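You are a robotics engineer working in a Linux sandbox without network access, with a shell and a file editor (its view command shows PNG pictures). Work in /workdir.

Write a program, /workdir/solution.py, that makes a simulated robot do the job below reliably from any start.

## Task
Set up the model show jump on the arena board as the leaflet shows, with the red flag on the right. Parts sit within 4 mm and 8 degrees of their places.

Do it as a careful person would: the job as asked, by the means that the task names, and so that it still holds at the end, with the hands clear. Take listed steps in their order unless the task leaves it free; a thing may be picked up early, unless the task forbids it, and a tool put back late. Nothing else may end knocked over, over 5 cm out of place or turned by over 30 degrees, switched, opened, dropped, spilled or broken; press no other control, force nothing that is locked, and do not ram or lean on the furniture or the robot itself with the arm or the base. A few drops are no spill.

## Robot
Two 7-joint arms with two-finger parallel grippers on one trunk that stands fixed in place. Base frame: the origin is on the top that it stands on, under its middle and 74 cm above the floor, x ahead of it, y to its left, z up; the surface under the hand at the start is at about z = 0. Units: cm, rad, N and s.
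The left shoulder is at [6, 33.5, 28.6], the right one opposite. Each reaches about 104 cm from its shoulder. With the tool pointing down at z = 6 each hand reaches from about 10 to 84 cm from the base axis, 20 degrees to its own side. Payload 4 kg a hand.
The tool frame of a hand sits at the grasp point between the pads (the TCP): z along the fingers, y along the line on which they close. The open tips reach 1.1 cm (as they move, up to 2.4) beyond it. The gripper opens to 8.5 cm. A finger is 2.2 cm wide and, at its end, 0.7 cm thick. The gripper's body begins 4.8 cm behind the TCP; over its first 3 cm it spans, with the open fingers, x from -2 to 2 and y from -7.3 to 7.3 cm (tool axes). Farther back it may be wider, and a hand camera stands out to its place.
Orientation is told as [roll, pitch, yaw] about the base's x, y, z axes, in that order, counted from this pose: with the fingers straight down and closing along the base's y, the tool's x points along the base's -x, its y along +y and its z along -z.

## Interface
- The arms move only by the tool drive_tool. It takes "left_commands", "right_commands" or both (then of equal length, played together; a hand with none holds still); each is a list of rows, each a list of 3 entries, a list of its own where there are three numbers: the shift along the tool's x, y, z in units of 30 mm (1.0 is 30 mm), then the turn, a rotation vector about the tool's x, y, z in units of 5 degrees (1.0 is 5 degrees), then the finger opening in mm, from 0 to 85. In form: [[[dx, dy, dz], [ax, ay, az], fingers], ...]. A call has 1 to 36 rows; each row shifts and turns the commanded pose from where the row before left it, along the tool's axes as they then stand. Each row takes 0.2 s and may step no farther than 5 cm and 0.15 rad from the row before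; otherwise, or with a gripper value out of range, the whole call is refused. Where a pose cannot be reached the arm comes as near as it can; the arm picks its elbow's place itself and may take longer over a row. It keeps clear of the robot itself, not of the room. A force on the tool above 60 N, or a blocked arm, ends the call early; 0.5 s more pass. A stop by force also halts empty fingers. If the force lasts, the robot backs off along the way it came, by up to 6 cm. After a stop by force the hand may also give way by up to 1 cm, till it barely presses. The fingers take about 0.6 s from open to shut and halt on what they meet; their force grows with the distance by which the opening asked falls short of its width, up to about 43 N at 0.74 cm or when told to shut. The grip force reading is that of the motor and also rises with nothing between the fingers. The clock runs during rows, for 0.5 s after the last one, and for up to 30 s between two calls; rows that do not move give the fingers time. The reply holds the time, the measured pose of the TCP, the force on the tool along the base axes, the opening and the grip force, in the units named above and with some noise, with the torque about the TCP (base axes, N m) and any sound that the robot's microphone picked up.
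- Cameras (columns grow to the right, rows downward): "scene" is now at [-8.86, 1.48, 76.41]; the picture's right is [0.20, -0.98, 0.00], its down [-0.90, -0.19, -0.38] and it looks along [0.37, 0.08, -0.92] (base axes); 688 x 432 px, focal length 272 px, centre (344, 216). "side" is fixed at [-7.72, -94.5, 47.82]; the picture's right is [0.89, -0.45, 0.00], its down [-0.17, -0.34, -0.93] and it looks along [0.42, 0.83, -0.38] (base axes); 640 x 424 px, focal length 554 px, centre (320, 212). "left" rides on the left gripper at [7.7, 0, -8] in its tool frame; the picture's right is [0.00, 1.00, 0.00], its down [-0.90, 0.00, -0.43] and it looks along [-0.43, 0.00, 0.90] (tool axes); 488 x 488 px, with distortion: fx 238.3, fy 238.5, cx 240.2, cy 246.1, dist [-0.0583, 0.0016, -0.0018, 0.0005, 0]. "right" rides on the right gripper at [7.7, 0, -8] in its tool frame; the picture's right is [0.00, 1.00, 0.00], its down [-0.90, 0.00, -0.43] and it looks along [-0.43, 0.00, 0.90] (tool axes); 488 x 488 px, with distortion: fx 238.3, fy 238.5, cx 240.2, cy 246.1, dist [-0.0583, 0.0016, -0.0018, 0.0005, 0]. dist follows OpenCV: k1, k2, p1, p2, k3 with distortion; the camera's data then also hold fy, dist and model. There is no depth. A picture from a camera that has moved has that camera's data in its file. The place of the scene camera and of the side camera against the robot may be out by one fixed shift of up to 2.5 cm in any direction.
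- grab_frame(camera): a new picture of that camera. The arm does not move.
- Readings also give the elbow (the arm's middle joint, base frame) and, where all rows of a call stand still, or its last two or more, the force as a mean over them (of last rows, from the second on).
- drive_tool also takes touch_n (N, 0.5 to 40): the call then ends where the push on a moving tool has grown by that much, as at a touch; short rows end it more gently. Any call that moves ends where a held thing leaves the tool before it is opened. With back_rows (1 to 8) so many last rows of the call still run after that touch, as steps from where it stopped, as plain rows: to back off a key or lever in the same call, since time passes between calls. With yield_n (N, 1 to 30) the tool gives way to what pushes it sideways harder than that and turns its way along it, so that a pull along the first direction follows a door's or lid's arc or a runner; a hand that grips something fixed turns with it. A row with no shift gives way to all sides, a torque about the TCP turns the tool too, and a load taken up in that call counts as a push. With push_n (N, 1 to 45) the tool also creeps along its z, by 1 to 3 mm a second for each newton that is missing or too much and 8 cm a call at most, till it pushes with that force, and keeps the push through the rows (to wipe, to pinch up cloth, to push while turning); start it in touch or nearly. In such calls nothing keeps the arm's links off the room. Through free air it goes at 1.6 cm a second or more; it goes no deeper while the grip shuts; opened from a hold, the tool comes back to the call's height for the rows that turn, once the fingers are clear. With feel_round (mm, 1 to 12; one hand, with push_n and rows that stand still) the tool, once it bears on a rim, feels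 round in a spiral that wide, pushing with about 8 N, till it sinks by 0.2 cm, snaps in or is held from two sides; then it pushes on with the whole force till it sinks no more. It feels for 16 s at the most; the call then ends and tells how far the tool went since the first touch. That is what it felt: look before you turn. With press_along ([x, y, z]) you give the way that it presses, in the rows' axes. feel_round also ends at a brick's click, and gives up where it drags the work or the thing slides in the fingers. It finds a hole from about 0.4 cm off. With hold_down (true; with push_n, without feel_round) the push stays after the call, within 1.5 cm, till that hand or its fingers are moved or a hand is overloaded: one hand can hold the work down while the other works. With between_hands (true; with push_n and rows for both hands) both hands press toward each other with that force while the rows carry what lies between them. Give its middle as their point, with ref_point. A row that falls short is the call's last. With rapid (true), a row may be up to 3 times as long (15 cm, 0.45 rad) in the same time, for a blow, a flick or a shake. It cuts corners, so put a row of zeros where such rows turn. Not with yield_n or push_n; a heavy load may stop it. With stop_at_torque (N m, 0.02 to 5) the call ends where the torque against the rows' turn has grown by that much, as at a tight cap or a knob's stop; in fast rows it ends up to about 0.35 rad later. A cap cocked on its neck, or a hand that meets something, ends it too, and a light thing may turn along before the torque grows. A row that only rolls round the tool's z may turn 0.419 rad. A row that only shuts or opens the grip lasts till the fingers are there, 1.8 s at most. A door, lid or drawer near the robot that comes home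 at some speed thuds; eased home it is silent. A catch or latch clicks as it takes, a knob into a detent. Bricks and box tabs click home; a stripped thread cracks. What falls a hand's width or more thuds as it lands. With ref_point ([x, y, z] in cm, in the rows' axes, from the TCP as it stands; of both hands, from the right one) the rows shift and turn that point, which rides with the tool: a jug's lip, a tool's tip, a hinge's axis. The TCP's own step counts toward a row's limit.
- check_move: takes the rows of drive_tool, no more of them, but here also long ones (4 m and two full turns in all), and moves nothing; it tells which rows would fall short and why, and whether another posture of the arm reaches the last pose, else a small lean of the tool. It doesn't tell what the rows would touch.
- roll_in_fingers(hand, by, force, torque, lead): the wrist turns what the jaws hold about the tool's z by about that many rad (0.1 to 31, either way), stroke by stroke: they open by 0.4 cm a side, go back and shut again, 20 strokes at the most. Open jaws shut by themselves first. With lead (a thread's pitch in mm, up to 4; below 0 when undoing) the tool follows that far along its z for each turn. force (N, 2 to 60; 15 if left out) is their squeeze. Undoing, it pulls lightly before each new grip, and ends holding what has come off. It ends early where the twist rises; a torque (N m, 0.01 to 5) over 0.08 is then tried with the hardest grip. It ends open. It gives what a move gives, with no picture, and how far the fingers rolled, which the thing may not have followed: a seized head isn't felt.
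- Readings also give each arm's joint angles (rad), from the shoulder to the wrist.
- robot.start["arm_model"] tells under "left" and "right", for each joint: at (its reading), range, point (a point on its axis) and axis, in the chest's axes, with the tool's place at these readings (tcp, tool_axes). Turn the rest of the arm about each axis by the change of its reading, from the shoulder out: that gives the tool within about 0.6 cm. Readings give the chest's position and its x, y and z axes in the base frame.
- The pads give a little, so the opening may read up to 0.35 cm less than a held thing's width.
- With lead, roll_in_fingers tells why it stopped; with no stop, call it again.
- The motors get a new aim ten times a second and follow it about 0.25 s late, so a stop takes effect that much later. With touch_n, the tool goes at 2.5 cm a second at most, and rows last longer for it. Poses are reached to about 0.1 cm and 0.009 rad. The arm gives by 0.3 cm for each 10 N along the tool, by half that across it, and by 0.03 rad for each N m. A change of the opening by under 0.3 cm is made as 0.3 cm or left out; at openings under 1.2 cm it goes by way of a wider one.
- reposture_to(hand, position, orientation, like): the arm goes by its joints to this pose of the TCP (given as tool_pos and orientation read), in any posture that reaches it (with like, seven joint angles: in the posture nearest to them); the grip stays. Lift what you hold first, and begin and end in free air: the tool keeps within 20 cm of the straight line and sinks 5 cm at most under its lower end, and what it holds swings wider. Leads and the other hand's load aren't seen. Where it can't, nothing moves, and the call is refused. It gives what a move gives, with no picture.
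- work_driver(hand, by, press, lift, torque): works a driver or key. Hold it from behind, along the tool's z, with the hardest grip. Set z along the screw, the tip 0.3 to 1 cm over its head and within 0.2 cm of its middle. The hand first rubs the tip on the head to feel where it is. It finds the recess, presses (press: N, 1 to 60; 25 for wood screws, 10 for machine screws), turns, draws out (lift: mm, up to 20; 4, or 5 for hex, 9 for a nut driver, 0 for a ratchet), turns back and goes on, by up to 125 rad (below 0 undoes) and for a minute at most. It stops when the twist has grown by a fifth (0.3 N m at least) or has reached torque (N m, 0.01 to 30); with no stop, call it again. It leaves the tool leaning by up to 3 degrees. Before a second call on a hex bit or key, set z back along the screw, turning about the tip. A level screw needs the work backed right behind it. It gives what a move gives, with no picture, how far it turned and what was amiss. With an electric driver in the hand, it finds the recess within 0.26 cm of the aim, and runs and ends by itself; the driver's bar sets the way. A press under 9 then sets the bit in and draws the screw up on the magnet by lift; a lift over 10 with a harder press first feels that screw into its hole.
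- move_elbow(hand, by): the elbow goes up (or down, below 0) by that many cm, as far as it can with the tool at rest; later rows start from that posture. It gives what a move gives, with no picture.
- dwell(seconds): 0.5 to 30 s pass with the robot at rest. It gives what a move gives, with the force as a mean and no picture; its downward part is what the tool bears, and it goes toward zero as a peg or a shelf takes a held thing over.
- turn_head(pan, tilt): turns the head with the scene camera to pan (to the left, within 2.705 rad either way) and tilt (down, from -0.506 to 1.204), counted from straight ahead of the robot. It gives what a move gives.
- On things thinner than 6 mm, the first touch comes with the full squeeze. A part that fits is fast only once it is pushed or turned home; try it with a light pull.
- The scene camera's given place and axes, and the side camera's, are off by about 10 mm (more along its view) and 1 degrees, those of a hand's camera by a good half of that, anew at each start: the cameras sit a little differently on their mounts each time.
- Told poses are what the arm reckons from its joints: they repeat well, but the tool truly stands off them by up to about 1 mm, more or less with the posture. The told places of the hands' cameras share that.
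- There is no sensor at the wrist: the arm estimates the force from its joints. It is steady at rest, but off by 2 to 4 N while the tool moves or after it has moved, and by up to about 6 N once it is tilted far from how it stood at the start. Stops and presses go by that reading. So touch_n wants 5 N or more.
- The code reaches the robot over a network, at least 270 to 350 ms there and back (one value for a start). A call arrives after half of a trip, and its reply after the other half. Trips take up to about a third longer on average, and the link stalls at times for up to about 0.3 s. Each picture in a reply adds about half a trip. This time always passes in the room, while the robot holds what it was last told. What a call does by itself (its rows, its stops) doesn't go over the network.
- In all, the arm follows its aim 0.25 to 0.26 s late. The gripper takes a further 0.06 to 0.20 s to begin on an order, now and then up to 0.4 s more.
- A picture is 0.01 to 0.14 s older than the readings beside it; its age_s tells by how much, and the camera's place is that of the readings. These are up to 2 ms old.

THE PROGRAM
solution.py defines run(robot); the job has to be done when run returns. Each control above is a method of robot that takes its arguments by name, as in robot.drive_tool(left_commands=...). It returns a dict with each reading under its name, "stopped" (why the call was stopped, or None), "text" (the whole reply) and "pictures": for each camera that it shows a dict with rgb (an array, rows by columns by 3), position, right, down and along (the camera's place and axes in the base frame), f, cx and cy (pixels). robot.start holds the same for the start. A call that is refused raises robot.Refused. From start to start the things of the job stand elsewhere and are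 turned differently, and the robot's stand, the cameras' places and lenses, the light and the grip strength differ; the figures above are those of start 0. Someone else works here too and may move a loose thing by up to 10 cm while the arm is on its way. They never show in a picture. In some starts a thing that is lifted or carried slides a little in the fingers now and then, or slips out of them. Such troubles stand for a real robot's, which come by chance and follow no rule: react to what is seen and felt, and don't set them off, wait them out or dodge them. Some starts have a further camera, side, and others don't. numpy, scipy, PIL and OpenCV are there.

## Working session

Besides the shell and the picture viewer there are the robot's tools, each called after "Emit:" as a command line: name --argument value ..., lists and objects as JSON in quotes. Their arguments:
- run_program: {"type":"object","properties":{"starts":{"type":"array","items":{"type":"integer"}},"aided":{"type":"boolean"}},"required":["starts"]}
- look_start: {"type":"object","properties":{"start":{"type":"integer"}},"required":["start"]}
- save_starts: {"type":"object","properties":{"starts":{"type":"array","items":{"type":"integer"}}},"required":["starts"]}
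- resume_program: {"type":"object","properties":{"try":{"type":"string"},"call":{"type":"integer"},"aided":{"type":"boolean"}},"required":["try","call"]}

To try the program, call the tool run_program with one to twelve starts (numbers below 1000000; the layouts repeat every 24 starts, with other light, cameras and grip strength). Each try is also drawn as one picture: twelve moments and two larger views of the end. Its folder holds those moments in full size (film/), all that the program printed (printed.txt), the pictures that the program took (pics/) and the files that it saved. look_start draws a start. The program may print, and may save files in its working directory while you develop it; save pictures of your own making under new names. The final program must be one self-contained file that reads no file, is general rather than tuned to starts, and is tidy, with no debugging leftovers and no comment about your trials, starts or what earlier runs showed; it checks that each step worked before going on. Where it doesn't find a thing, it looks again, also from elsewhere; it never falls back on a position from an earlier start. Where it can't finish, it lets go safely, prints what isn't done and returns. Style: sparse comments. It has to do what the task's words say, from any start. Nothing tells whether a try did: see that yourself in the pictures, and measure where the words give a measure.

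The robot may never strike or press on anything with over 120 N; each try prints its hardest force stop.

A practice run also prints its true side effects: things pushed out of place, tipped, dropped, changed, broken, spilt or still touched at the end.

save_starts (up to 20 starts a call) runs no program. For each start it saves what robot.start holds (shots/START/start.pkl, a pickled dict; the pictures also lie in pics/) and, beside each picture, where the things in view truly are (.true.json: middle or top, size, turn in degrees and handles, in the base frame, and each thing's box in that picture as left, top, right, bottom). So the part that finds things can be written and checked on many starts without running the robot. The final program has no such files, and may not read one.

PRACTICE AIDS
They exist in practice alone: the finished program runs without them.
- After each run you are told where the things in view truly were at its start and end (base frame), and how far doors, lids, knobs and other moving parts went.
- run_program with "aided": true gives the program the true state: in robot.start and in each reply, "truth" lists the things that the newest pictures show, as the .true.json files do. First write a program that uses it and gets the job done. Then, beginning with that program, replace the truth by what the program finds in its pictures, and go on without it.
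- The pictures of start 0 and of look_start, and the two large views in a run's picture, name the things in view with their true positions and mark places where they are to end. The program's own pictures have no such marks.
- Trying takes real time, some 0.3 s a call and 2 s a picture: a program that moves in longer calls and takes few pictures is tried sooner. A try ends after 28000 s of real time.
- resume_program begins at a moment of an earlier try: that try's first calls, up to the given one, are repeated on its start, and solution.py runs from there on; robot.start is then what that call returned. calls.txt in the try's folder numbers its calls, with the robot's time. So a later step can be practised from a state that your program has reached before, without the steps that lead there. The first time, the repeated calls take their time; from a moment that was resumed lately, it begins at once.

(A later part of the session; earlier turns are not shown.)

```bash
cd /workdir && cat src/50_spot.py src/55_tumble.py
```

```text
# ---------------------------------------------------------------- spotting things by colour and shape

def ramp(x, low, high):
    return np.clip((x - low) / (high - low), 0, 1)


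def colour_maps(view, board=None):
    """How well each pixel fits each of COLOURS, judged against the bench's wood."""
    log = np.log(cv2.GaussianBlur(view.rgb, (0, 0), 0.6) + 4)
    u, v, light = log[..., 0] - log[..., 1], log[..., 2] - log[..., 1], log[..., 1]
    wood = (u > 0.08) & (u < 0.42) & (v < -0.2) & (light > 4)
    if not wood.any():
        return np.zeros(wood.shape + (len(COLOURS),), np.float32)
    bench = wood if board is None else wood & ~silhouette(view, board)
    bench = bench if bench.sum() > 2000 else wood
    u, v = u - np.median(u[bench]), v - np.median(v[bench])
    near = [cv2.blur(cv2.blur(a.astype(np.float32), (61, 61)), (61, 61)) for a in (light * wood, wood)]
    light = light - (near[0] + 0.02 * np.median(light[wood])) / (near[1] + 0.02)
    grey = v - u
    red = ramp(u + 0.3 * v, 0.09, 0.19) * ramp(u, -0.02, 0.08)
    green = ramp(-u - v, 0.06, 0.2) * ramp(-u, 0.08, 0.18) * ramp(-light, 0, 0.2)
    blue = ramp(grey - 0.3 * light, 0.58, 0.76) * ramp(v, 0.3, 0.45)
    pale = ramp(grey + 0.25 * np.maximum(light, 0), 0.22, 0.36)
    white = pale * ramp(light, -0.5, -0.2)
    black = ramp(0.4 * ramp(grey, 0.1, 0.4) - light, 0.5, 0.8) * (1 - red) * (1 - green) * (1 - ramp(grey, 0.6, 0.8))
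    wood = (1 - red) * (1 - green) * (1 - pale) * (1 - black)
    board = ramp(-cv2.GaussianBlur(u + 0.25 * v, (0, 0), 1.2), 0.015, 0.04)
    return np.dstack([red, green, blue, white, black, wood * board, wood * (1 - board), wood, 1 - wood]).astype('f')


def silhouette(view, solid):
    mask = np.zeros(view.size[::-1], np.uint8)
    lines = place(inv(view.T), box_lines(solid)).reshape(-1, 12, 2, 3)
    t = np.linspace(0, 1, 12)[:, None, None, None]
    points = (lines[:, :, 0] * (1 - t) + lines[:, :, 1] * t).transpose(1, 0, 2, 3).reshape(len(lines), -1, 3)
    for p, uv in zip(points, view.pixels(points)):
        if (p[:, 2] > 0.5).sum() > 2:
            cv2.fillConvexPoly(mask, cv2.convexHull(np.rint(uv[p[:, 2] > 0.5]).astype(np.int32)), 1)
    return mask > 0


def agreement(view, kind, poses, colour=None):
    """For each pose, the pixels that the thing would fill, those in clear view and those of the right colour."""
    chosen = slice(None) if colour is None else kind.colours == colour
    M = (inv(view.T) @ np.reshape(poses, (-1, 4, 4))).astype('f')
    turn = M[:, :3, :3].transpose(0, 2, 1)
    p = kind.points[chosen] @ turn + M[:, None, :3, 3]
    facing = -(kind.areas[chosen] @ turn * p).sum(2)
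    grazing = 0.15 * np.linalg.norm(kind.areas[chosen], axis=1) * p[..., 2]
    area = facing * (facing > grazing) * view.f[0] ** 2 / np.maximum(p[..., 2], 3) ** 3
    uv = view.pixels(p)
    u, v = np.rint(np.clip(uv, 0, view.size - 1)).astype(int).transpose(2, 0, 1)
    clear = area * (view.inside(uv) & view.clear[v, u] & (p[..., 2] > 3))
    return area.sum(1), clear.sum(1), (clear * view.colours[v, u, kind.colours[chosen]]).sum(1)


def merit(view, kind, poses):
    batches = [agreement(view, kind, poses[i:i + 1500]) for i in range(0, len(poses), 1500)]
    whole, clear, right = np.concatenate(batches, 1)
    return right - 0.45 * clear


def turned(poses, centres, moves):
    """Each pose after each level move (dx, dy, turn about its centre)."""
    R = turns(Z, moves[:, 2])
    T = np.tile(np.eye(4), (len(poses), len(moves), 1, 1))
    T[..., :3, :3] = R @ poses[:, None, :3, :3]
    T[..., :3, 3] = np.einsum('mij,nj->nmi', R, poses[:, :3, 3] - centres) + centres[:, None] + moves * [1, 1, 0]
    return T


def best_unlike(kind, poses, merits, count, by):
    chosen = []
    for T in poses[np.argsort(-merits)[:300]]:
        if len(chosen) < count and all(unlike(kind, T, other, by) for other in chosen):
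            chosen.append(T)
    return np.array(chosen)


def climb(view, kind, poses, keep, steps):
    """Slides and turns the best few unlike poses until their colours fit best."""
    poses = best_unlike(kind, poses, merit(view, kind, poses), keep, 1.5 * steps[0])
    moves = np.array(list(itertools.product((0, -1, 1), repeat=3))) * [1, 1, 1.3 / max(kind.radius, 4)]
    for step in steps:
        tried = turned(poses, poses[:, :3, :3] @ kind.middle + poses[:, :3, 3], moves * step)
        merits = merit(view, kind, tried.reshape(-1, 4, 4)).reshape(len(poses), -1)
        poses = tried[np.arange(len(poses)), merits.argmax(1)]
    return poses, merits.max(1)


def unlike(kind, A, B, by):
    """Whether two poses put some corner of the thing farther apart than by."""
    corners = place(A, kind.corners)
    return all(np.abs(corners - place(B @ S, kind.corners)).max() > by for S in kind.alike)


def settle(view, kind, T, blocks, slack=1.0, lean=0.004, rise=0.1):
    """Fits a thing that rests near T to the picture's edges; gives its pose and how well it fits."""
    middle = place(T, kind.middle)
    scale = view.f[0] / np.linalg.norm(middle - view.eye)

    def moved(x):
        return pose(middle) @ nudge(x) @ pose(-middle) @ T

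    sigma = [slack, slack, rise + 10 * lean, lean, lean, 1.5 * slack / max(kind.radius, 4)]
    reaches = np.maximum(np.array([0.7, 0.45, 0.3, 0.15, 0, 0]) * min(slack * scale, 14), [2.5, 2.5, 2, 2, 1.5, 1.5])
    fit = fit_edges([(view, kind.shape, blocks)], lambda x: [inv(view.T) @ moved(x)], sigma, reaches)
    return moved(fit.x), fit.score[0]


def misfits(view, kind, poses, clear):
    """How badly each pose explains the picture, if each hollow and all faces that look one way have one shade.

    Where a pose puts flowers, any shades will do, at a fixed cost.
    """
    uv = view.project(np.vstack([place(T, kind.corners) for T in poses]))
    low, high = np.clip(uv.min(0) - 4, 0, view.size - 9), np.clip(uv.max(0) + 4, 8, view.size - 1)
    step = max(np.sqrt((high - low).prod()) / (56 if kind.radius < 4 else 90), 0.4)
    grid = np.stack(np.meshgrid(*(np.arange(a, b, step) for a, b in zip(low, high))), -1)
    ways, faces = view.rays(grid), []
    for T in poses:
        hit, points, normals = (kind.solid if kind is PLANTER else kind.shape.solid).cast(place(inv(T), view.eye), ways @ T[:3, :3])
        face = 1 + np.abs(normals).argmax(1) + 3 * kind.colour_of(points)
        for i, hollow in enumerate(kind.hollows):
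            face[hollow.holds(points)] = -1 - i
        faces.append((hit * face).reshape(grid.shape[:2]))
    used = cv2.dilate(np.any(faces, 0).astype(np.uint8), np.ones((2 * int(2.5 / step) + 1,) * 2)) > 0
    used &= view.sample(clear.astype('f'), grid) > 0.99
    if used.sum() < 40:
        return np.zeros(len(poses))
    shades, errors = np.log(view.sample(view.tone, grid)[used] + 10), []
    for face in faces:
        A = np.column_stack([cv2.GaussianBlur((face == i).astype('f'), (0, 0), 0.9 / step)[used] for i in np.union1d(face, [0])])
        A = np.column_stack([A, A[:, :1] * (grid[used] - low) / (high - low)])
        rest = shades - A @ np.linalg.lstsq(A, shades, rcond=1e-3)[0]
        error = np.sqrt((rest ** 2).sum(1) + 0.001)
        errors.append(np.where(face[used] > 3 * COLOURS.index('other'), 0.25, error).mean())
    return np.log(errors) * min(np.sqrt(used.sum() / 900) * step, 1.5)


def differs(A, B):
    return angle(A, B) > 0.8 or apart(A, B) > 3.5


def lead_of(kind, poses, costs):
    """By how much the cheapest pose beats those that really differ from it."""
    best = poses[costs.argmin()]
    others = [cost for cost, T in zip(costs, poses) if all(differs(T, best @ S) for S in kind.alike)]
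    return min(min(others, default=np.inf) - costs.min(), 1.0)


def best_fit(view, kind, poses, blocks, slack, fallen, known=None):
    """The best of some rough poses and their rivals once settled, its edges' fit, and its lead over the rivals.

    The lead that a known thing has from earlier pictures counts for the poses that agree with it.
    """
    def costs():
        earlier = [known.lead * differs(T, known.T) if known else 0 for T, _ in fits]
        sunk = [max(-0.25 - view.slop - lowest(kind.solid.at(T)), 0) for T, _ in fits]
        return misfits(view, kind, [T for T, _ in fits], view.clear) + earlier + sunk

    lean = 0.03 if fallen and (known is None or known.rough) else 0.004
    fits = [settle(view, kind, T, blocks, slack, lean) for T in poses]
    fits += [settle(view, kind, T, blocks, 0.3, lean) for T in rivals(kind, fits[costs().argmin()][0], fallen)]
    cost = costs()
    T, edges = fits[cost.argmin()]
    return T, edges, lead_of(kind, [T for T, _ in fits], cost)


def looks_right(view, kind, T, shown, edges=0.0):
    """Whether that share of the thing is in clear view with its colours in place; well-fitting edges excuse shade."""
    (whole,), (clear,), (right,) = agreement(view, kind, T)
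    needed = np.interp(edges, (0.55, 0.8), (0.66, 0.28))
    if clear < max(shown * whole, 25) or right < needed * clear:
        return False
    parts = [agreement(view, kind, T, colour) for colour in set(kind.colours)]
    return all(good[0] > min(needed, 0.4) * seen[0] - 3 - 0.01 * clear for _, seen, good in parts)


def level_poses(xs, ys, yaws):
    moves = np.array(list(itertools.product(xs, ys, yaws)), float)
    return turned(np.eye(4)[None], np.zeros((1, 3)), moves)[0]


def bench_grid(step, reach=90):
    span = np.arange(-reach, reach + 1, step)
    grid = np.array(list(itertools.product(span, span, [0.0])))
    return grid[(np.linalg.norm(grid, axis=1) < reach) & (grid[:, 0] > -30)]


def colour_at(view, points, colour):
    """A colour's fit at points; 0 where they are out of clear view."""
    p = place(inv(view.T), points)
    uv = view.pixels(p)
    u, v = np.moveaxis(np.rint(np.clip(uv, 0, view.size - 1)).astype(int), -1, 0)
    clear = view.inside(uv) & view.clear[v, u] & (p[..., 2] > 3)
    return clear if colour is None else clear * view.colours[v, u, COLOURS.index(colour)]


def find_board(view, blocks, rise=0.1, near=None):
    """The board, anywhere or near a pose; rise is the doubt about the camera's height."""
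    grid = bench_grid(2.5, 70)
    grid = grid[colour_at(view, grid + BOARD_TOP * Z, 'board') > 0.3]
    if near is not None:
        grid = grid[np.linalg.norm(grid - near[:3, 3], axis=1) < 13]
    poses = [] if near is None else [near]
    if len(grid):
        tried = np.concatenate([pose(p) @ level_poses([0], [0], rad(np.arange(0, 180, 10))) for p in grid])
        tried, merits = climb(view, BOARD, tried, 3, (1.5, 1.5, 0.8, 0.5))
        poses += list(tried[merits > 0.7 * merits.max()])
    fits = [settle(view, BOARD, T @ S, blocks, 1.5, 0.004 + 0.008 * rise, rise) for T in poses for S in QUARTERS[::2]]
    T, score = max(fits, key=lambda fit: fit[1], default=(None, 0))
    return T if score > 0.5 else None


def fit_mount(views, boards, known=None):
    """How a camera sits off its told pose, and the board's pose, from the board as each view shows it."""
    start = flat(*boards[-1][:2, 3], 0, heading(boards[-1])) if known is None else known
    sigma = np.array([1.0] * 3 + [0.015] * 3 + ([2, 2, 0.03, 0.05] if known is None else [1e-3] * 4))
    corners = BOARD.corners[1::2]

    def poses(x):
        return [inv(view.told @ nudge(x)) @ start @ flat(*x[6:]) for view in views]

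    def miss(x):
        off = [place(M, corners) - place(inv(view.T) @ T, corners) for M, view, T in zip(poses(x), views, boards)]
        return np.append(np.ravel(off) / 0.1, x / sigma)

    x = least_squares(miss, np.zeros(10), loss='soft_l1', x_scale=sigma).x
    sights = [(view, BOARD.shape, view.robot) for view in views]
    fit = fit_edges(sights, lambda more: poses(x + more), sigma, [4, 3, 2, 2, 1.5])
    x = x + fit.x
    for view in views:
        view.T = view.told @ nudge(x)
    board = start @ flat(*x[6:])
    return nudge(x), flat(*board[:2, 3], 0, heading(board))


def best_border(view, poses, outer, inner, beyond=()):
    """The pose with the most pairs of points that have wood at the outer and none at the inner or beyond."""
    counts = []
    for batch in np.array_split(poses, len(poses) // 3000 + 1):
        a, b, *more = (p @ batch[:, :3, :3].transpose(0, 2, 1) + batch[:, None, :3, 3] for p in (outer, inner, *beyond))
        strays = sum(colour_at(view, p, 'wood') for p in [b] + more)
        counts.append((colour_at(view, a, 'wood') * colour_at(view, b, 'other') - strays).sum(1))
    counts = np.concatenate(counts)
    return poses[counts.argmax()], counts.max()


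def find_house(view, near=None):
    """The house wall runs along the bench's far edge."""
    poses = level_poses([0], np.arange(30, 110, 1.0), [0])
    poses = np.concatenate([flat(0, 0, 0, rad(turn)) @ poses for turn in range(-170, -9)])
    if near is not None:
        poses = poses[np.linalg.norm(poses[:, :3, 3] - near[:3, 3], axis=1) < 8]
    line = np.outer(np.arange(-110, 111, 2.5), X)
    T, count = best_border(view, poses, line - 1.5 * Y, line + 1.5 * Y, [line + 6 * Y, line + 12 * Y])
    return T if count > 6 else None


def find_leaflet(view, house, blocks, near=None):
    poses = house @ level_poses(np.arange(-80, 80, 1.5), np.arange(-42, -13, 1.5), rad(np.arange(-30, 31, 3)))
    if near is not None:
        poses = poses[np.linalg.norm(poses[:, :3, 3] - near[:3, 3], axis=1) < 10]
    up = LEAFLET.solid.R[0, :, 1]
    foot = np.outer(np.arange(-20, 21, 2.5), X)
    sides = [(s * 21.15 * X + t * up, s * 1.5 * X) for s in (1, -1) for t in np.arange(1, 14, 1.5)]
    outer = np.vstack([foot - 2 * Y] + [p + out for p, out in sides])
    inner = np.vstack([foot + 1.2 * up] + [p - out for p, out in sides])
    T, count = best_border(view, poses, outer, inner)
    return settle(view, LEAFLET, settle(view, LEAFLET, T, blocks, 2.5)[0], blocks, 1.0)[0] if count > 8 else None


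def spot_parts(view, kinds, levels, allowed, blocks, fallen=()):
    """Parts that account for coloured patches in clear view, as (kind, pose, lead), the largest first."""
    found = []
    for colour in sorted({colour for kind in kinds for colour, _ in kind.marks}):
        mask = (view.colours[..., COLOURS.index(colour)] > 0.5) & view.clear
        _, _, stats, centres = cv2.connectedComponentsWithStats(mask.astype(np.uint8))
        for area, centre in zip(stats[1:, cv2.CC_STAT_AREA], centres[1:]):
            ground = view.on_level(centre, 2.0)[0]
            size = area * (np.linalg.norm(ground - view.eye) / view.f[0]) ** 2
            if area < 4 or not 0.25 < size < 400 or not allowed(ground):
                continue
            for kind in kinds:
                poses = patch_poses(view, kind, colour, centre, levels(ground), kind in fallen)
                if not len(poses):
                    continue
                whole = agreement(view, kind, poses, COLOURS.index(colour))[0]
                poses = poses[(area < 1.8 * whole + 10) & (area > 0.03 * whole)]
                if len(poses):
                    keep = 10 if kind in fallen else 4
                    poses, merits = climb(view, kind, poses, keep, (1.4, 1.4, 0.7, 0.7, 0.35))
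                    if kind in fallen and kind.radius > 4:
                        poses = np.concatenate([poses, propped(kind, poses[merits.argmax()], view.eye)])
                        poses, merits = climb(view, kind, poses, 6, (0.7, 0.7, 0.35))
                    if looks_right(view, kind, poses[merits.argmax()], 0.4, 0.7):
                        found.append((merits.max(), kind, poses[merits > 0.7 * merits.max()]))
    parts = []
    for _, kind, poses in sorted(found, key=lambda f: -f[0]):
        shown = 0.8 if kind.radius < 4 else 0.45
        poses = [T for T in poses if looks_right(view, kind, T, shown, 0.7)]
        if poses:
            T, edges, lead = best_fit(view, kind, poses, blocks, 0.7, kind in fallen)
            free, busy = clutter(view, kind, T)
            sharp = edges > 0.72 and agreement(view, kind, T)[1][0] > 300
            distinct = sharp or (busy < 0.7 if kind.radius > 4 else free > 0.6 and busy < 0.16)
            if edges > 0.4 and distinct and looks_right(view, kind, T, shown, edges):
                parts.append((kind, T, lead))
                view.clear &= ~silhouette(view, kind.solid.at(T).grown(0.25))
    return parts


def clutter(view, kind, T):
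    """The share of a ring round a thing that is in clear view, and the share of that which isn't bare wood."""
    solid = kind.solid.at(T)
    ring = silhouette(view, solid.grown(1.3)) & ~silhouette(view, solid.grown(0.5))
    clear = ring & view.clear
    return clear.sum() / max(ring.sum(), 1), view.colours[clear, COLOURS.index('other')].sum() / max(clear.sum(), 1)


def rivals(kind, T, fallen):
    """Poses that fill nearly the same outline."""
    if kind in POLE.values():
        return [T @ pose(x * X) for x in (-7, 7)]
    if kind in STANDARD.values() and T[2, 2] > 0.9:
        return [T @ flat(0, 0, 0, turn) for turn in rad([30, -30])]
    pivot = pose(kind.middle * np.eye(3)[kind.long])
    pivot[2, 3] = kind.shape.solid.corners()[..., 2].max() / 2
    poses = [T]
    for R in Rotation.create_group('O').as_matrix():
        F = T @ pivot @ pose(R=R) @ inv(pivot)
        rests = any(rest[2] @ F[2, :3] > 0.9 for rest in (kind.rests if fallen else UPRIGHT))
        if abs(R[kind.long, kind.long]) > 0.9 and rests and all(angle(F, other @ S) > 0.1 for other in poses for S in kind.alike):
            poses.append(shifted(F, (lowest(kind.solid.at(T)) - lowest(kind.solid.at(F))) * Z))
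    return poses[1:]


def patch_poses(view, kind, colour, pixel, levels, fallen):
    """Poses that would put one of a kind's marks at a pixel."""
    poses = [np.zeros((0, 4, 4))]
    yaws = np.arange(0, 2 * np.pi, min(0.39, 1.4 / kind.radius))
    for mark in (np.array(at, float) for c, at in kind.marks if c == colour):
        for R, level in itertools.product(kind.rests if fallen else UPRIGHT,
                                          levels + kind.levels if fallen else kind.levels or levels):
            T = kind.resting(R, level)
            at = place(T, mark)
            T = shifted(T, view.on_level(pixel, at[2])[0] - at)
            poses.append(turned(T[None], place(T, mark)[None], np.outer(yaws, Z))[0])
    return np.concatenate(poses)


# ---------------------------------------------------------------- things that have fallen and may lie anyhow

def jolted(kind, T, moves):
    """A pose after each move: a shift, and a turn about the thing's middle."""
    R, middle = Rotation.from_rotvec(moves[:, 3:]).as_matrix(), place(T, kind.middle)
    poses = np.tile(np.eye(4), (len(moves), 1, 1))
    poses[:, :3, :3], poses[:, :3, 3] = R @ T[:3, :3], R @ (T[:3, 3] - middle) + middle + moves[:, :3]
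    return poses


def propped(kind, T, eye):
    """Poses that lie along the same line as T when seen from the eye."""
    sight = unit(eye - place(T, kind.middle))
    normal = unit(np.cross(sight, T[:3, kind.long]))
    moves = [np.append(near * sight, turn * normal) for near in np.arange(-1.2, 9, 1.2) for turn in rad(np.arange(0, 360, 12))]
    return jolted(kind, T, np.array(moves))


def joint_merit(views, kind, poses):
    sunk = -(poses[:, 2, :3] @ kind.corners.T + poses[:, 2, 3:]).min(1)
    merits = sum(merit(view, kind, poses) for view in views)
    return merits - np.abs(merits) * np.maximum(sunk - 0.5, 0)


def tumble(views, kind, T):
    """Moves a pose every way until its colours fit all the views best."""
    rng = np.random.default_rng(0)
    for spread in (1.2, 1.2, 0.8, 0.8, 0.6, 0.5, 0.4, 0.3, 0.2, 0.15):
        moves = rng.normal(0, spread, (60, 6)) * (rng.random((60, 6)) < 0.6) / np.repeat([1, max(kind.radius, 3)], 3)
        poses = np.append(jolted(kind, T, moves), [T], 0)
        T = poses[joint_merit(views, kind, poses).argmax()]
    return T


def rested(kind, T):
    """A pose tipped about the thing's middle onto its nearest rest; a pole is only rolled."""
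    turn = Rotation.align_vectors([Z], [T[:3, :3] @ kind.nearest_rest(T)[2]])[0].as_rotvec()
    if kind in POLE.values():
        turn = -np.arctan2(T[2, 1], T[2, 2]) * T[:3, 0]
    return jolted(kind, T, np.append(np.zeros(3), turn)[None])[0]


def settle_jointly(views, kind, T, blocks, level=False):
    sigma = np.array([0.5] * 3 + [0.002 if level else 0.5 / max(kind.radius, 4)] * 2 + [0.5 / max(kind.radius, 4)])
    for reaches in ([5, 4, 3, 2.5], [2.5, 2, 1.5, 1.5]):
        fit = fit_edges([(view, kind.shape, view.robot + blocks) for view in views],
                        lambda x: [inv(view.T) @ jolted(kind, T, x[None])[0] for view in views], sigma, reaches)
        T = jolted(kind, T, fit.x[None])[0]
    return rested(kind, T) if kind in POLE.values() else T, np.array(fit.score)


def triangulate(views, kind, guess, eye, blocks):
    """A thing's pose from several views and a guess as seen from the eye, its edges' fit in each, and its lead."""
    def costs():
        poses = [T for T, _ in fits]
        sunk = [max(-0.25 - lowest(kind.solid.at(T)), 0) for T in poses]
        _, clear, right = sum(np.array(agreement(view, kind, np.array(poses))) for view in views)
        match = 0.3 * np.array([edges.sum() for _, edges in fits]) + 0.5 * len(views) * right / np.maximum(clear, 1)
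        return sum(misfits(view, kind, poses, view.clear) for view in views) + sunk - match

    poses = np.concatenate([propped(kind, T, eye) for T in [guess] + rivals(kind, guess, True)])
    starts = best_unlike(kind, poses, joint_merit(views, kind, poses), 6, 2.0)
    poses = np.array([tumble(views, kind, T) for T in starts])
    poses = best_unlike(kind, poses, joint_merit(views, kind, poses), 4, 0.6)
    fits = [settle_jointly(views, kind, T, blocks) for T in [guess, *poses]]
    best = fits[costs().argmin()][0]
    rolls = [best @ flat(0, 0, 0, rad(turn)) for turn in (30, -30)] if kind in STANDARD.values() else []
    fits += [settle_jointly(views, kind, T, blocks) for T in rolls or rivals(kind, rested(kind, best), True)]
    fits.append(settle_jointly(views, kind, rested(kind, fits[costs().argmin()][0]), blocks, True))
    cost = costs()
    cost[-1] -= 0.15
    T, edges = fits[cost.argmin()]
    return T, edges, lead_of(kind, [T for T, _ in fits], cost)
```

```bash
cd /workdir && cat src/60_motion.py src/70_plan.py
```

```text
# ---------------------------------------------------------------- moving an arm

SWINGS = np.array([0, 0.4, -0.4, 0.8, -0.8])
OVER_LOW_PARTS, OVER_ALL_PARTS = 8.0, 19.0


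def line(A, B, step):
    count = int(max(1, np.ceil(apart(A, B) / step), np.ceil(angle(A, B) / 0.12)))
    return [between(A, B, (i + 1) / count) for i in range(count)]


def swept(solid, poses):
    return join([solid.at(T) for T in poses])


class Space:
    """What an arm keeps clear of: the things on the bench, fixtures with their margins, and on its way a floor."""

    def __init__(self, kin, things, fixtures, floor):
        self.kin, self.things, self.fixtures, self.floor = kin, things, fixtures, floor
        self.column = fixtures + kin.base.grown(0.8)

    def arm_gap(self, q):
        """The least room that the links have at rows of joint angles, beyond what they should."""
        ends, t = self.kin.bones(q), np.linspace(0, 1, 10)[:, None]
        points = ends[:, :-1, None] * (1 - t) + ends[:, 1:, None] * t
        radii = np.broadcast_to(LINK_RADII[:, None], points.shape[:-1]).ravel()
        tools = self.kin.chain(q)[0]
        upper_arm = (points[:, 0] - tools[:, None, :3, 3]) @ tools[:, :3, :3]
        points = points.reshape(-1, 3)
        return min((self.fixtures.distance(points) - radii).min(), (self.things.distance(points) - radii).min() - 2,
                   (points[:, 2] - radii).min() - 3, HAND_BODY.distance(upper_arm.reshape(-1, 3)).min() - LINK_RADII[0] - 1)

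    def arm_fits(self, q, room, slack=0.0):
        return self.kin.room(q).min() >= room and self.arm_gap(q) >= slack

    def postures(self, poses):
        """Joint angles that reach all the poses, for each swing of the elbow that does; the best first."""
        q, room = self.kin.solve(np.tile(poses, (len(SWINGS), 1, 1)), np.repeat(SWINGS, len(poses)))
        q, room = q.reshape(len(SWINGS), -1, 7), room.reshape(len(SWINGS), -1).min(1)
        costs = 0.5 * np.abs(SWINGS) + 4 * np.maximum(0.4 - room, 0) + 5 * np.maximum(np.abs(q[:, 0, 0]) - 2.1, 0)
        for i in np.argsort(costs):
            if room[i] > 0.12 and np.ptp(q[i], axis=0).max() < 1.6 and self.arm_fits(q[i], 0.12):
                yield q[i], costs[i]

    def joint_line(self, stops, step):
        rows = []
        for a, b in zip(stops, stops[1:]):
            tools = self.kin.chain(np.linspace(a, b, 9))[0]
            count = max(max(apart(A, B) / step, angle(A, B) / 0.125) for A, B in zip(tools, tools[1:]))
            rows.append(np.linspace(a, b, 2 + int(max(8 * count, np.abs(b - a).max() / 0.14)))[1:])
        return np.vstack(rows)

    def route(self, q, start, q_goal, goal, solid, step):
        """A way up, across and down: the poses of each leg, and the joint angles across.

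        An arm that is too stretched to rise above the floor climbs on its way.
        """
        rng = np.random.default_rng(0)
        slack = min(0, solid.at(start).gap(self.column, 0), self.arm_gap(q[None])) - 0.1

        def rise(q, T, height, margin):
            lift = height - lowest(solid.at(T))
            if lift < 0.3:
                return [], q, T
            poses = line(T, shifted(T, lift * Z), step)
            rows, hands = self.kin.follow(q, poses), swept(solid, poses)
            if hands.gap(self.column, 0) >= slack and hands.gap(self.things, 1) >= margin and self.arm_fits(rows, 0.03, slack):
                return poses, rows[-1], poses[-1]

        levels = [(rise(q, start, h, -np.inf), rise(q_goal, goal, h, 0.5)) for h in np.arange(self.floor + 1, 36, 3)]
        ups, downs = ([end for end in ends if end] for ends in zip(*levels))
        ups = ups or [first(rise(q, start, h, -np.inf) for h in np.arange(self.floor, -9, -1.5))]
        levels = [level for level in levels if all(level)]
        for attempt in range(400 if downs else 0):
            if attempt < len(levels):
                (up, a, _), (down, b, _) = levels[attempt]
                stops = [a, b]
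            else:
                (up, a, _), (down, b, _) = ups[rng.integers(len(ups))], downs[rng.integers(len(downs))]
                spread = np.array([1, 0.7, 0.7, 1, 1, 1, 2]) * (0.15 + attempt / 600)
                shares = np.sort(rng.uniform(0.1, 0.9, 1 + attempt % 2))
                stops = [a] + [a + t * (b - a) + rng.normal(0, spread) for t in shares] + [b]
            rows = self.joint_line(stops, step)
            across = self.kin.chain(rows)[0]
            if across[:, 2, 2].max() > max(-0.7, start[2, 2], goal[2, 2]) + 0.1:
                continue
            hands = swept(solid, across)
            lows = hands.corners()[..., 2].reshape(len(across), -1).min(1)
            slope = lowest(solid.at((up or [start])[-1])) + 0.3 * np.linalg.norm((across - across[0])[:, :3, 3], axis=1)
            if ((lows > np.minimum(self.floor, slope)).all() and hands.gap(self.things, 2) >= 2
                    and hands.gap(self.column, 0) >= slack and self.arm_fits(rows, 0.03, slack)):
                across[-1] = down[-1] if down else goal
                return up, list(across), (down[-2::-1] + [goal]) if down else [], rows
        return None


class Arm:
    """One arm: what it was last told, what it reads and what it holds."""

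    def __init__(self, robot, name):
        start = robot.start
        self.robot, self.name = robot, name
        self.kin = Kinematics(start['arm_model'][name], pose(start['chest position'], np.array(start['chest axes']).T))
        self.read(start)
        self.aim, self.opening, self.mount = self.tool, min(self.width, 8.5), np.eye(4)
        self.load = self.hold = self.rest = None
        self.bumps = 0

    def read(self, reply):
        R = Rotation.from_euler('xyz', reply[self.name + '_orientation']).as_matrix() @ DOWN
        self.tool = pose(reply[self.name + '_tool_pos'], R)
        self.q = np.array(reply[self.name + '_joint angles'])
        self.width = reply[self.name + '_grip_width']
        self.force = np.array(reply[self.name + '_contact_force'])

    def body(self):
        return join([self.kin.base, self.kin.links(self.q), hand_solid(self.width).at(self.tool)])

    def carried(self):
        hand = hand_solid(self.width)
        return hand + self.load.kind.solid.at(self.hold) if self.load else hand

    def call(self, control, may_stop=False, **arguments):
        try:
            reply = getattr(self.robot, control)(**arguments)
        except self.robot.Refused as refusal:
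            raise Trouble(f'{control} was refused: {refusal}')
        self.read(reply)
        if reply['stopped']:
            self.aim = pose(self.tool[:3, 3], self.aim[:3, :3])
        astray = apart(self.aim, self.tool) > 0.25 or angle(self.aim, self.tool) > rad(0.8)
        self.aim = between(self.aim, self.tool, 1.0 if astray else 0.3)
        if self.load and self.width < self.opening + 0.25:
            raise Trouble(f'the {self.load.kind.name} slipped out of the fingers')
        if reply['stopped'] and not may_stop:
            self.bumps += 1
            raise (Trouble if self.bumps < 3 else Halt)(f"the {self.name} arm {reply['stopped']}")
        return bool(reply['stopped'])

    def drive(self, poses, **options):
        """Runs rows through the poses; tells whether a touch ended them."""
        for i in range(0, len(poses), 36):
            batch = poses[i:i + 36]
            steps = [inv(A) @ B for A, B in zip([self.aim] + batch, batch)]
            rows = [[(S[:3, 3] / 3).tolist(), (rotvec(S[:3, :3]) / rad(5)).tolist(), float(10 * self.opening)] for S in steps]
            self.aim = batch[-1]
            if self.call('drive_tool', bool(options), **{self.name + '_commands': rows}, **options):
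                return True
            if not options and (apart(self.tool, batch[-1]) > 1 or angle(self.tool, batch[-1]) > rad(4)):
                raise Trouble(f'the {self.name} arm fell short')
        return False

    def move(self, T, step=3.0, **options):
        return self.drive(line(self.aim, T, step), **options)

    def set_fingers(self, opening):
        self.opening = float(np.clip(opening, 0, 8.5))
        self.drive([self.aim] * 3)

    def reposture(self, T, like):
        self.aim = T
        turn = Rotation.from_matrix(T[:3, :3] @ DOWN).as_euler('xyz')
        self.call('reposture_to', hand=self.name, position=T[:3, 3].tolist(), orientation=turn.tolist(), like=like.tolist())

    def travel(self, goal, space, onward=()):
        """Goes to a pose by a clear way, arriving in a posture that can go on to the onward poses."""
        solid, step = self.carried(), 3.2 if self.load else 4.5
        for q, _ in itertools.islice(space.postures(np.array([goal, *onward])), 2):
            way = space.route(self.q, self.aim, q[0], goal, solid, step)
            if way:
                break
        else:
            raise Blocked(f'no clear way for the {self.name} arm')
        up, across, down, rows = way
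        poses = up + up[-1:] + across + (across[-1:] if down else []) + down
        ahead = [T for A, B in zip([goal, *onward], onward) for T in line(A, B, 3)]
        tracked = self.kin.follow(self.q, poses + ahead)
        slack = min(0, space.arm_gap(self.q[None])) - 0.1
        room = min(0.1, self.kin.room(self.q[None])[0] - 0.03)
        if abs(tracked[-1, 2]) < 1.1 and space.arm_fits(tracked, room, slack):
            self.drive(poses)
            return
        self.drive(up)
        for i in list(range(5, len(rows) - 2, 6)) + [len(rows) - 1]:
            self.reposture(across[i], rows[i])
        self.drive(down)


# ---------------------------------------------------------------- choosing a grasp

TILTS = rad([0, 12, -12, 24, -24, 37, -37, 45, -45, 53, -53])
BACK_OFF, TIP_CLEARANCE, DIRECT_LIMIT = 8.5, 0.25, 5.0


def backed_off(T, by=BACK_OFF):
    return T @ pose(-by * Z)


def grasps(kind, T):
    """Ways to take a thing that lies at T."""
    for g in kind.grips:
        across = T[:3, :3] @ g.across
        if abs(across[2]) > 0.4:
            continue
        for flip, tilt, back in itertools.product((1, -1), TILTS, (0, 0.35, 0.7)):
            y = flip * across
            z = spin(y * tilt) @ unit(y * y[2] - Z)
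            tip = place(T, g.at) + (g.depth - back) * z
            tip[2] = max(tip[2], TIP_CLEARANCE + 1.1 * abs(np.sin(tilt)) + (g.width / 2 + 1.4) * abs(y[2]))
            if (tip - place(T, g.at)) @ z > -0.15:
                tool = pose(tip - tip_reach(g.width) * z, np.column_stack([np.cross(y, z), y, z]))
                yield SimpleNamespace(tool=tool, hold=inv(tool) @ T, width=g.width,
                                      cost=g.cost + 3 * abs(tilt) + 2 * back)


def stretch(kin, T):
    """The cost of reaching far; infinite where the wrist would be too near or too far."""
    wrist = np.linalg.norm(T[:3, 3] - kin.lengths[2] * T[:3, 2] - kin.shoulder)
    return 0.06 * max(wrist - 55, 0) if 24.6 < wrist < 71 else np.inf


def hand_gap(space, poses, opening, width):
    """The room that the hand has along these poses, open, and at the first of them also shut."""
    fingers = swept(finger_solid(opening), poses) + finger_solid(width).at(poses[0])
    body = swept(HAND_BODY, poses)
    if lowest(fingers) < TIP_CLEARANCE - 0.05 or lowest(body) < 1 or (fingers + body).gap(space.column, 0) < 0:
        return -1.0
    return min(fingers.gap(space.things, 1), body.gap(space.things, 1.5) - 0.5)


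def lift_poses(tool):
    """A thing leaves its seat straight up, then goes back the way the hand came."""
    return [shifted(tool, 2 * Z), shifted(backed_off(tool, 4), 2 * Z)]


def clears_own(kind, grasp, opening):
    """Whether the open hand slides on and off the thing without touching it."""
    hand = swept(hand_solid(opening), [pose(-by * Z) for by in (0, 1, 2, 3.5, 5)]) + finger_solid(grasp.width + 0.3)
    return hand.gap(kind.solid.at(grasp.hold), 0.1) >= 0.1


def taking(space, kind, grasp):
    """The cost of taking a thing by a grasp and how wide to open for it, or None."""
    poses = [backed_off(grasp.tool, by) for by in (0, 1.5, 3.5, 6, BACK_OFF)]
    if swept(kind.solid.at(grasp.hold), lift_poses(grasp.tool)).gap(space.column, 0) < -0.6:
        return None
    for spare, extra in ((1.5, 0), (0.8, 1)):
        opening = grasp.width + spare
        gap = hand_gap(space, poses, opening, grasp.width) if clears_own(kind, grasp, opening) else -1.0
        if gap > 0.15 and hand_solid(opening).at(poses[-1]).gap(space.things, 1) >= 1:
            for _, cost in space.postures(np.array([poses[-1], poses[0], *lift_poses(grasp.tool), shifted(poses[-1], 8 * Z)])):
                return cost + extra + 2 * max(0.6 - gap, 0), opening
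            return None


def within_grasp(spaces, kind, T):
    return any(stretch(space.kin, g.tool) < np.inf and taking(space, kind, g) for g in grasps(kind, T) for space in spaces)


def drags(spaces, kind, T, levels):
    """Ways to draw a thing to where it can be gripped: the space's number, the pose with the tips on it, and the shift."""
    def clear(space, path):
        return (hand_gap(space, path, 0, 0) > 0.15 and stretch(space.kin, path[0]) < np.inf
                and any(True for _ in space.postures(np.array(path))))

    solid, touches = kind.solid.at(T), []
    top = solid.cast(solid.c[0] + 30 * Z, -Z[None])[1][0]
    for lean, yaw, i in itertools.product(rad([0, 25, -25, 45, -45]), rad(np.arange(0, 360, 30)), range(len(spaces))):
        R = spin(Z * yaw) @ spin(Y * lean) @ DOWN
        tool = pose(top - R @ [-1.1 * np.sign(R[2, 0]) * bool(lean), 0, tip_reach(0)], R)
        path = [backed_off(tool, by) for by in (0.3, 2, 4, 6, BACK_OFF)]
        if swept(hand_solid(0), path).gap(solid, 0) >= 0 and clear(spaces[i], path):
            touches.append((i, tool))
    around = spaces[0].things + spaces[0].fixtures
    lifted = shifted(T, 0.4 * Z)
    least = min(kind.solid.at(lifted).gap(around, 0.3), 0.3) - 0.15
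    for length, yaw in itertools.product((3, 6, 9, 13) if touches else (), rad(np.arange(0, 360, 22.5))):
        shift = length * spin(Z * yaw) @ X
        if set(levels(top + shift)) <= set(levels(top)) and swept(kind.solid, line(lifted, shifted(lifted, shift), 1)).gap(around, 1) >= least:
            ways = (way for way in touches if clear(spaces[way[0]], line(way[1], shifted(way[1], shift), 1.5)
                                                    + [backed_off(shifted(way[1], shift), by) for by in (3, 6, BACK_OFF)]))
            way = first(ways)
            if way and within_grasp(spaces, kind, shifted(T, shift + 0.1 * Z)):
                yield *way, shift


def hidden(kind, tool, hold, things):
    """The share of a held thing that others hide from the hand's camera."""
    return things.hides(place(tool, CAMERA_AT), place(tool @ hold, kind.shape.points[::3])).mean()


def setting(space, kind, grasp, goal, hover):
    """The cost of setting a thing down at a goal; the grasp tells its hold and the fingers' width."""
    tool = goal @ inv(grasp.hold)
    down = [shifted(tool, by * Z) for by in (0, 1.2, 2.5, 4.5, 7, hover + 2)]
    away = [backed_off(tool, by) for by in (1.5, 3.5, 6, BACK_OFF)]
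    gap = hand_gap(space, down + away, grasp.width + 0.8, grasp.width)
    if gap > 0.12 and swept(kind.solid.at(grasp.hold), down).gap(space.column, 0) > -0.6:
        for _, cost in space.postures(np.array([down[-1], tool, away[-1], shifted(tool, 15 * Z), shifted(away[-1], 7 * Z)])):
            return cost + 2 * max(0.25 - gap, 0) + 2 * max(hidden(kind, shifted(tool, 0.5 * Z), grasp.hold, space.things) - 0.3, 0)
    return np.inf


def best_plan(arms, things, goals, space_for, reluctance, limit=np.inf):
    """The cheapest way to bring one of the things to one of the goals with one arm."""
    options = []
    for thing, arm in itertools.product(things, arms):
        for grasp in grasps(thing.kind, thing.T):
            taken_at = grasp.cost + stretch(arm.kin, grasp.tool) + reluctance(arm, grasp.tool, thing)
            for goal, S in itertools.product(goals if taken_at < limit else [], thing.kind.alike):
                tool = goal.T @ S @ inv(grasp.hold)
                cost = taken_at + goal.cost + stretch(arm.kin, tool) + 0.01 * apart(tool, grasp.tool)
                if tool[2, 2] < -0.55 and cost < limit:
                    options.append((cost + reluctance(arm, tool), arm, thing, grasp, goal, S))
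    best, taken = None, {}
    for cost, arm, thing, grasp, goal, S in sorted(options, key=lambda option: option[0]):
        if cost >= limit:
            break
        space = space_for(arm, thing)
        if id(grasp) not in taken:
            taken[id(grasp)] = taking(space, thing.kind, grasp)
        if not taken[id(grasp)]:
            continue
        cost += taken[id(grasp)][0]
        cost += setting(space, thing.kind, grasp, goal.T @ S, goal.hover) if cost < limit else 0
        cost += goal.onward() if cost < limit and goal.onward else 0
        if cost < limit:
            limit = cost
            best = SimpleNamespace(arm=arm, thing=thing, grasp=grasp, goal=goal, turn=S, cost=cost, opening=taken[id(grasp)][1])
    return best
```

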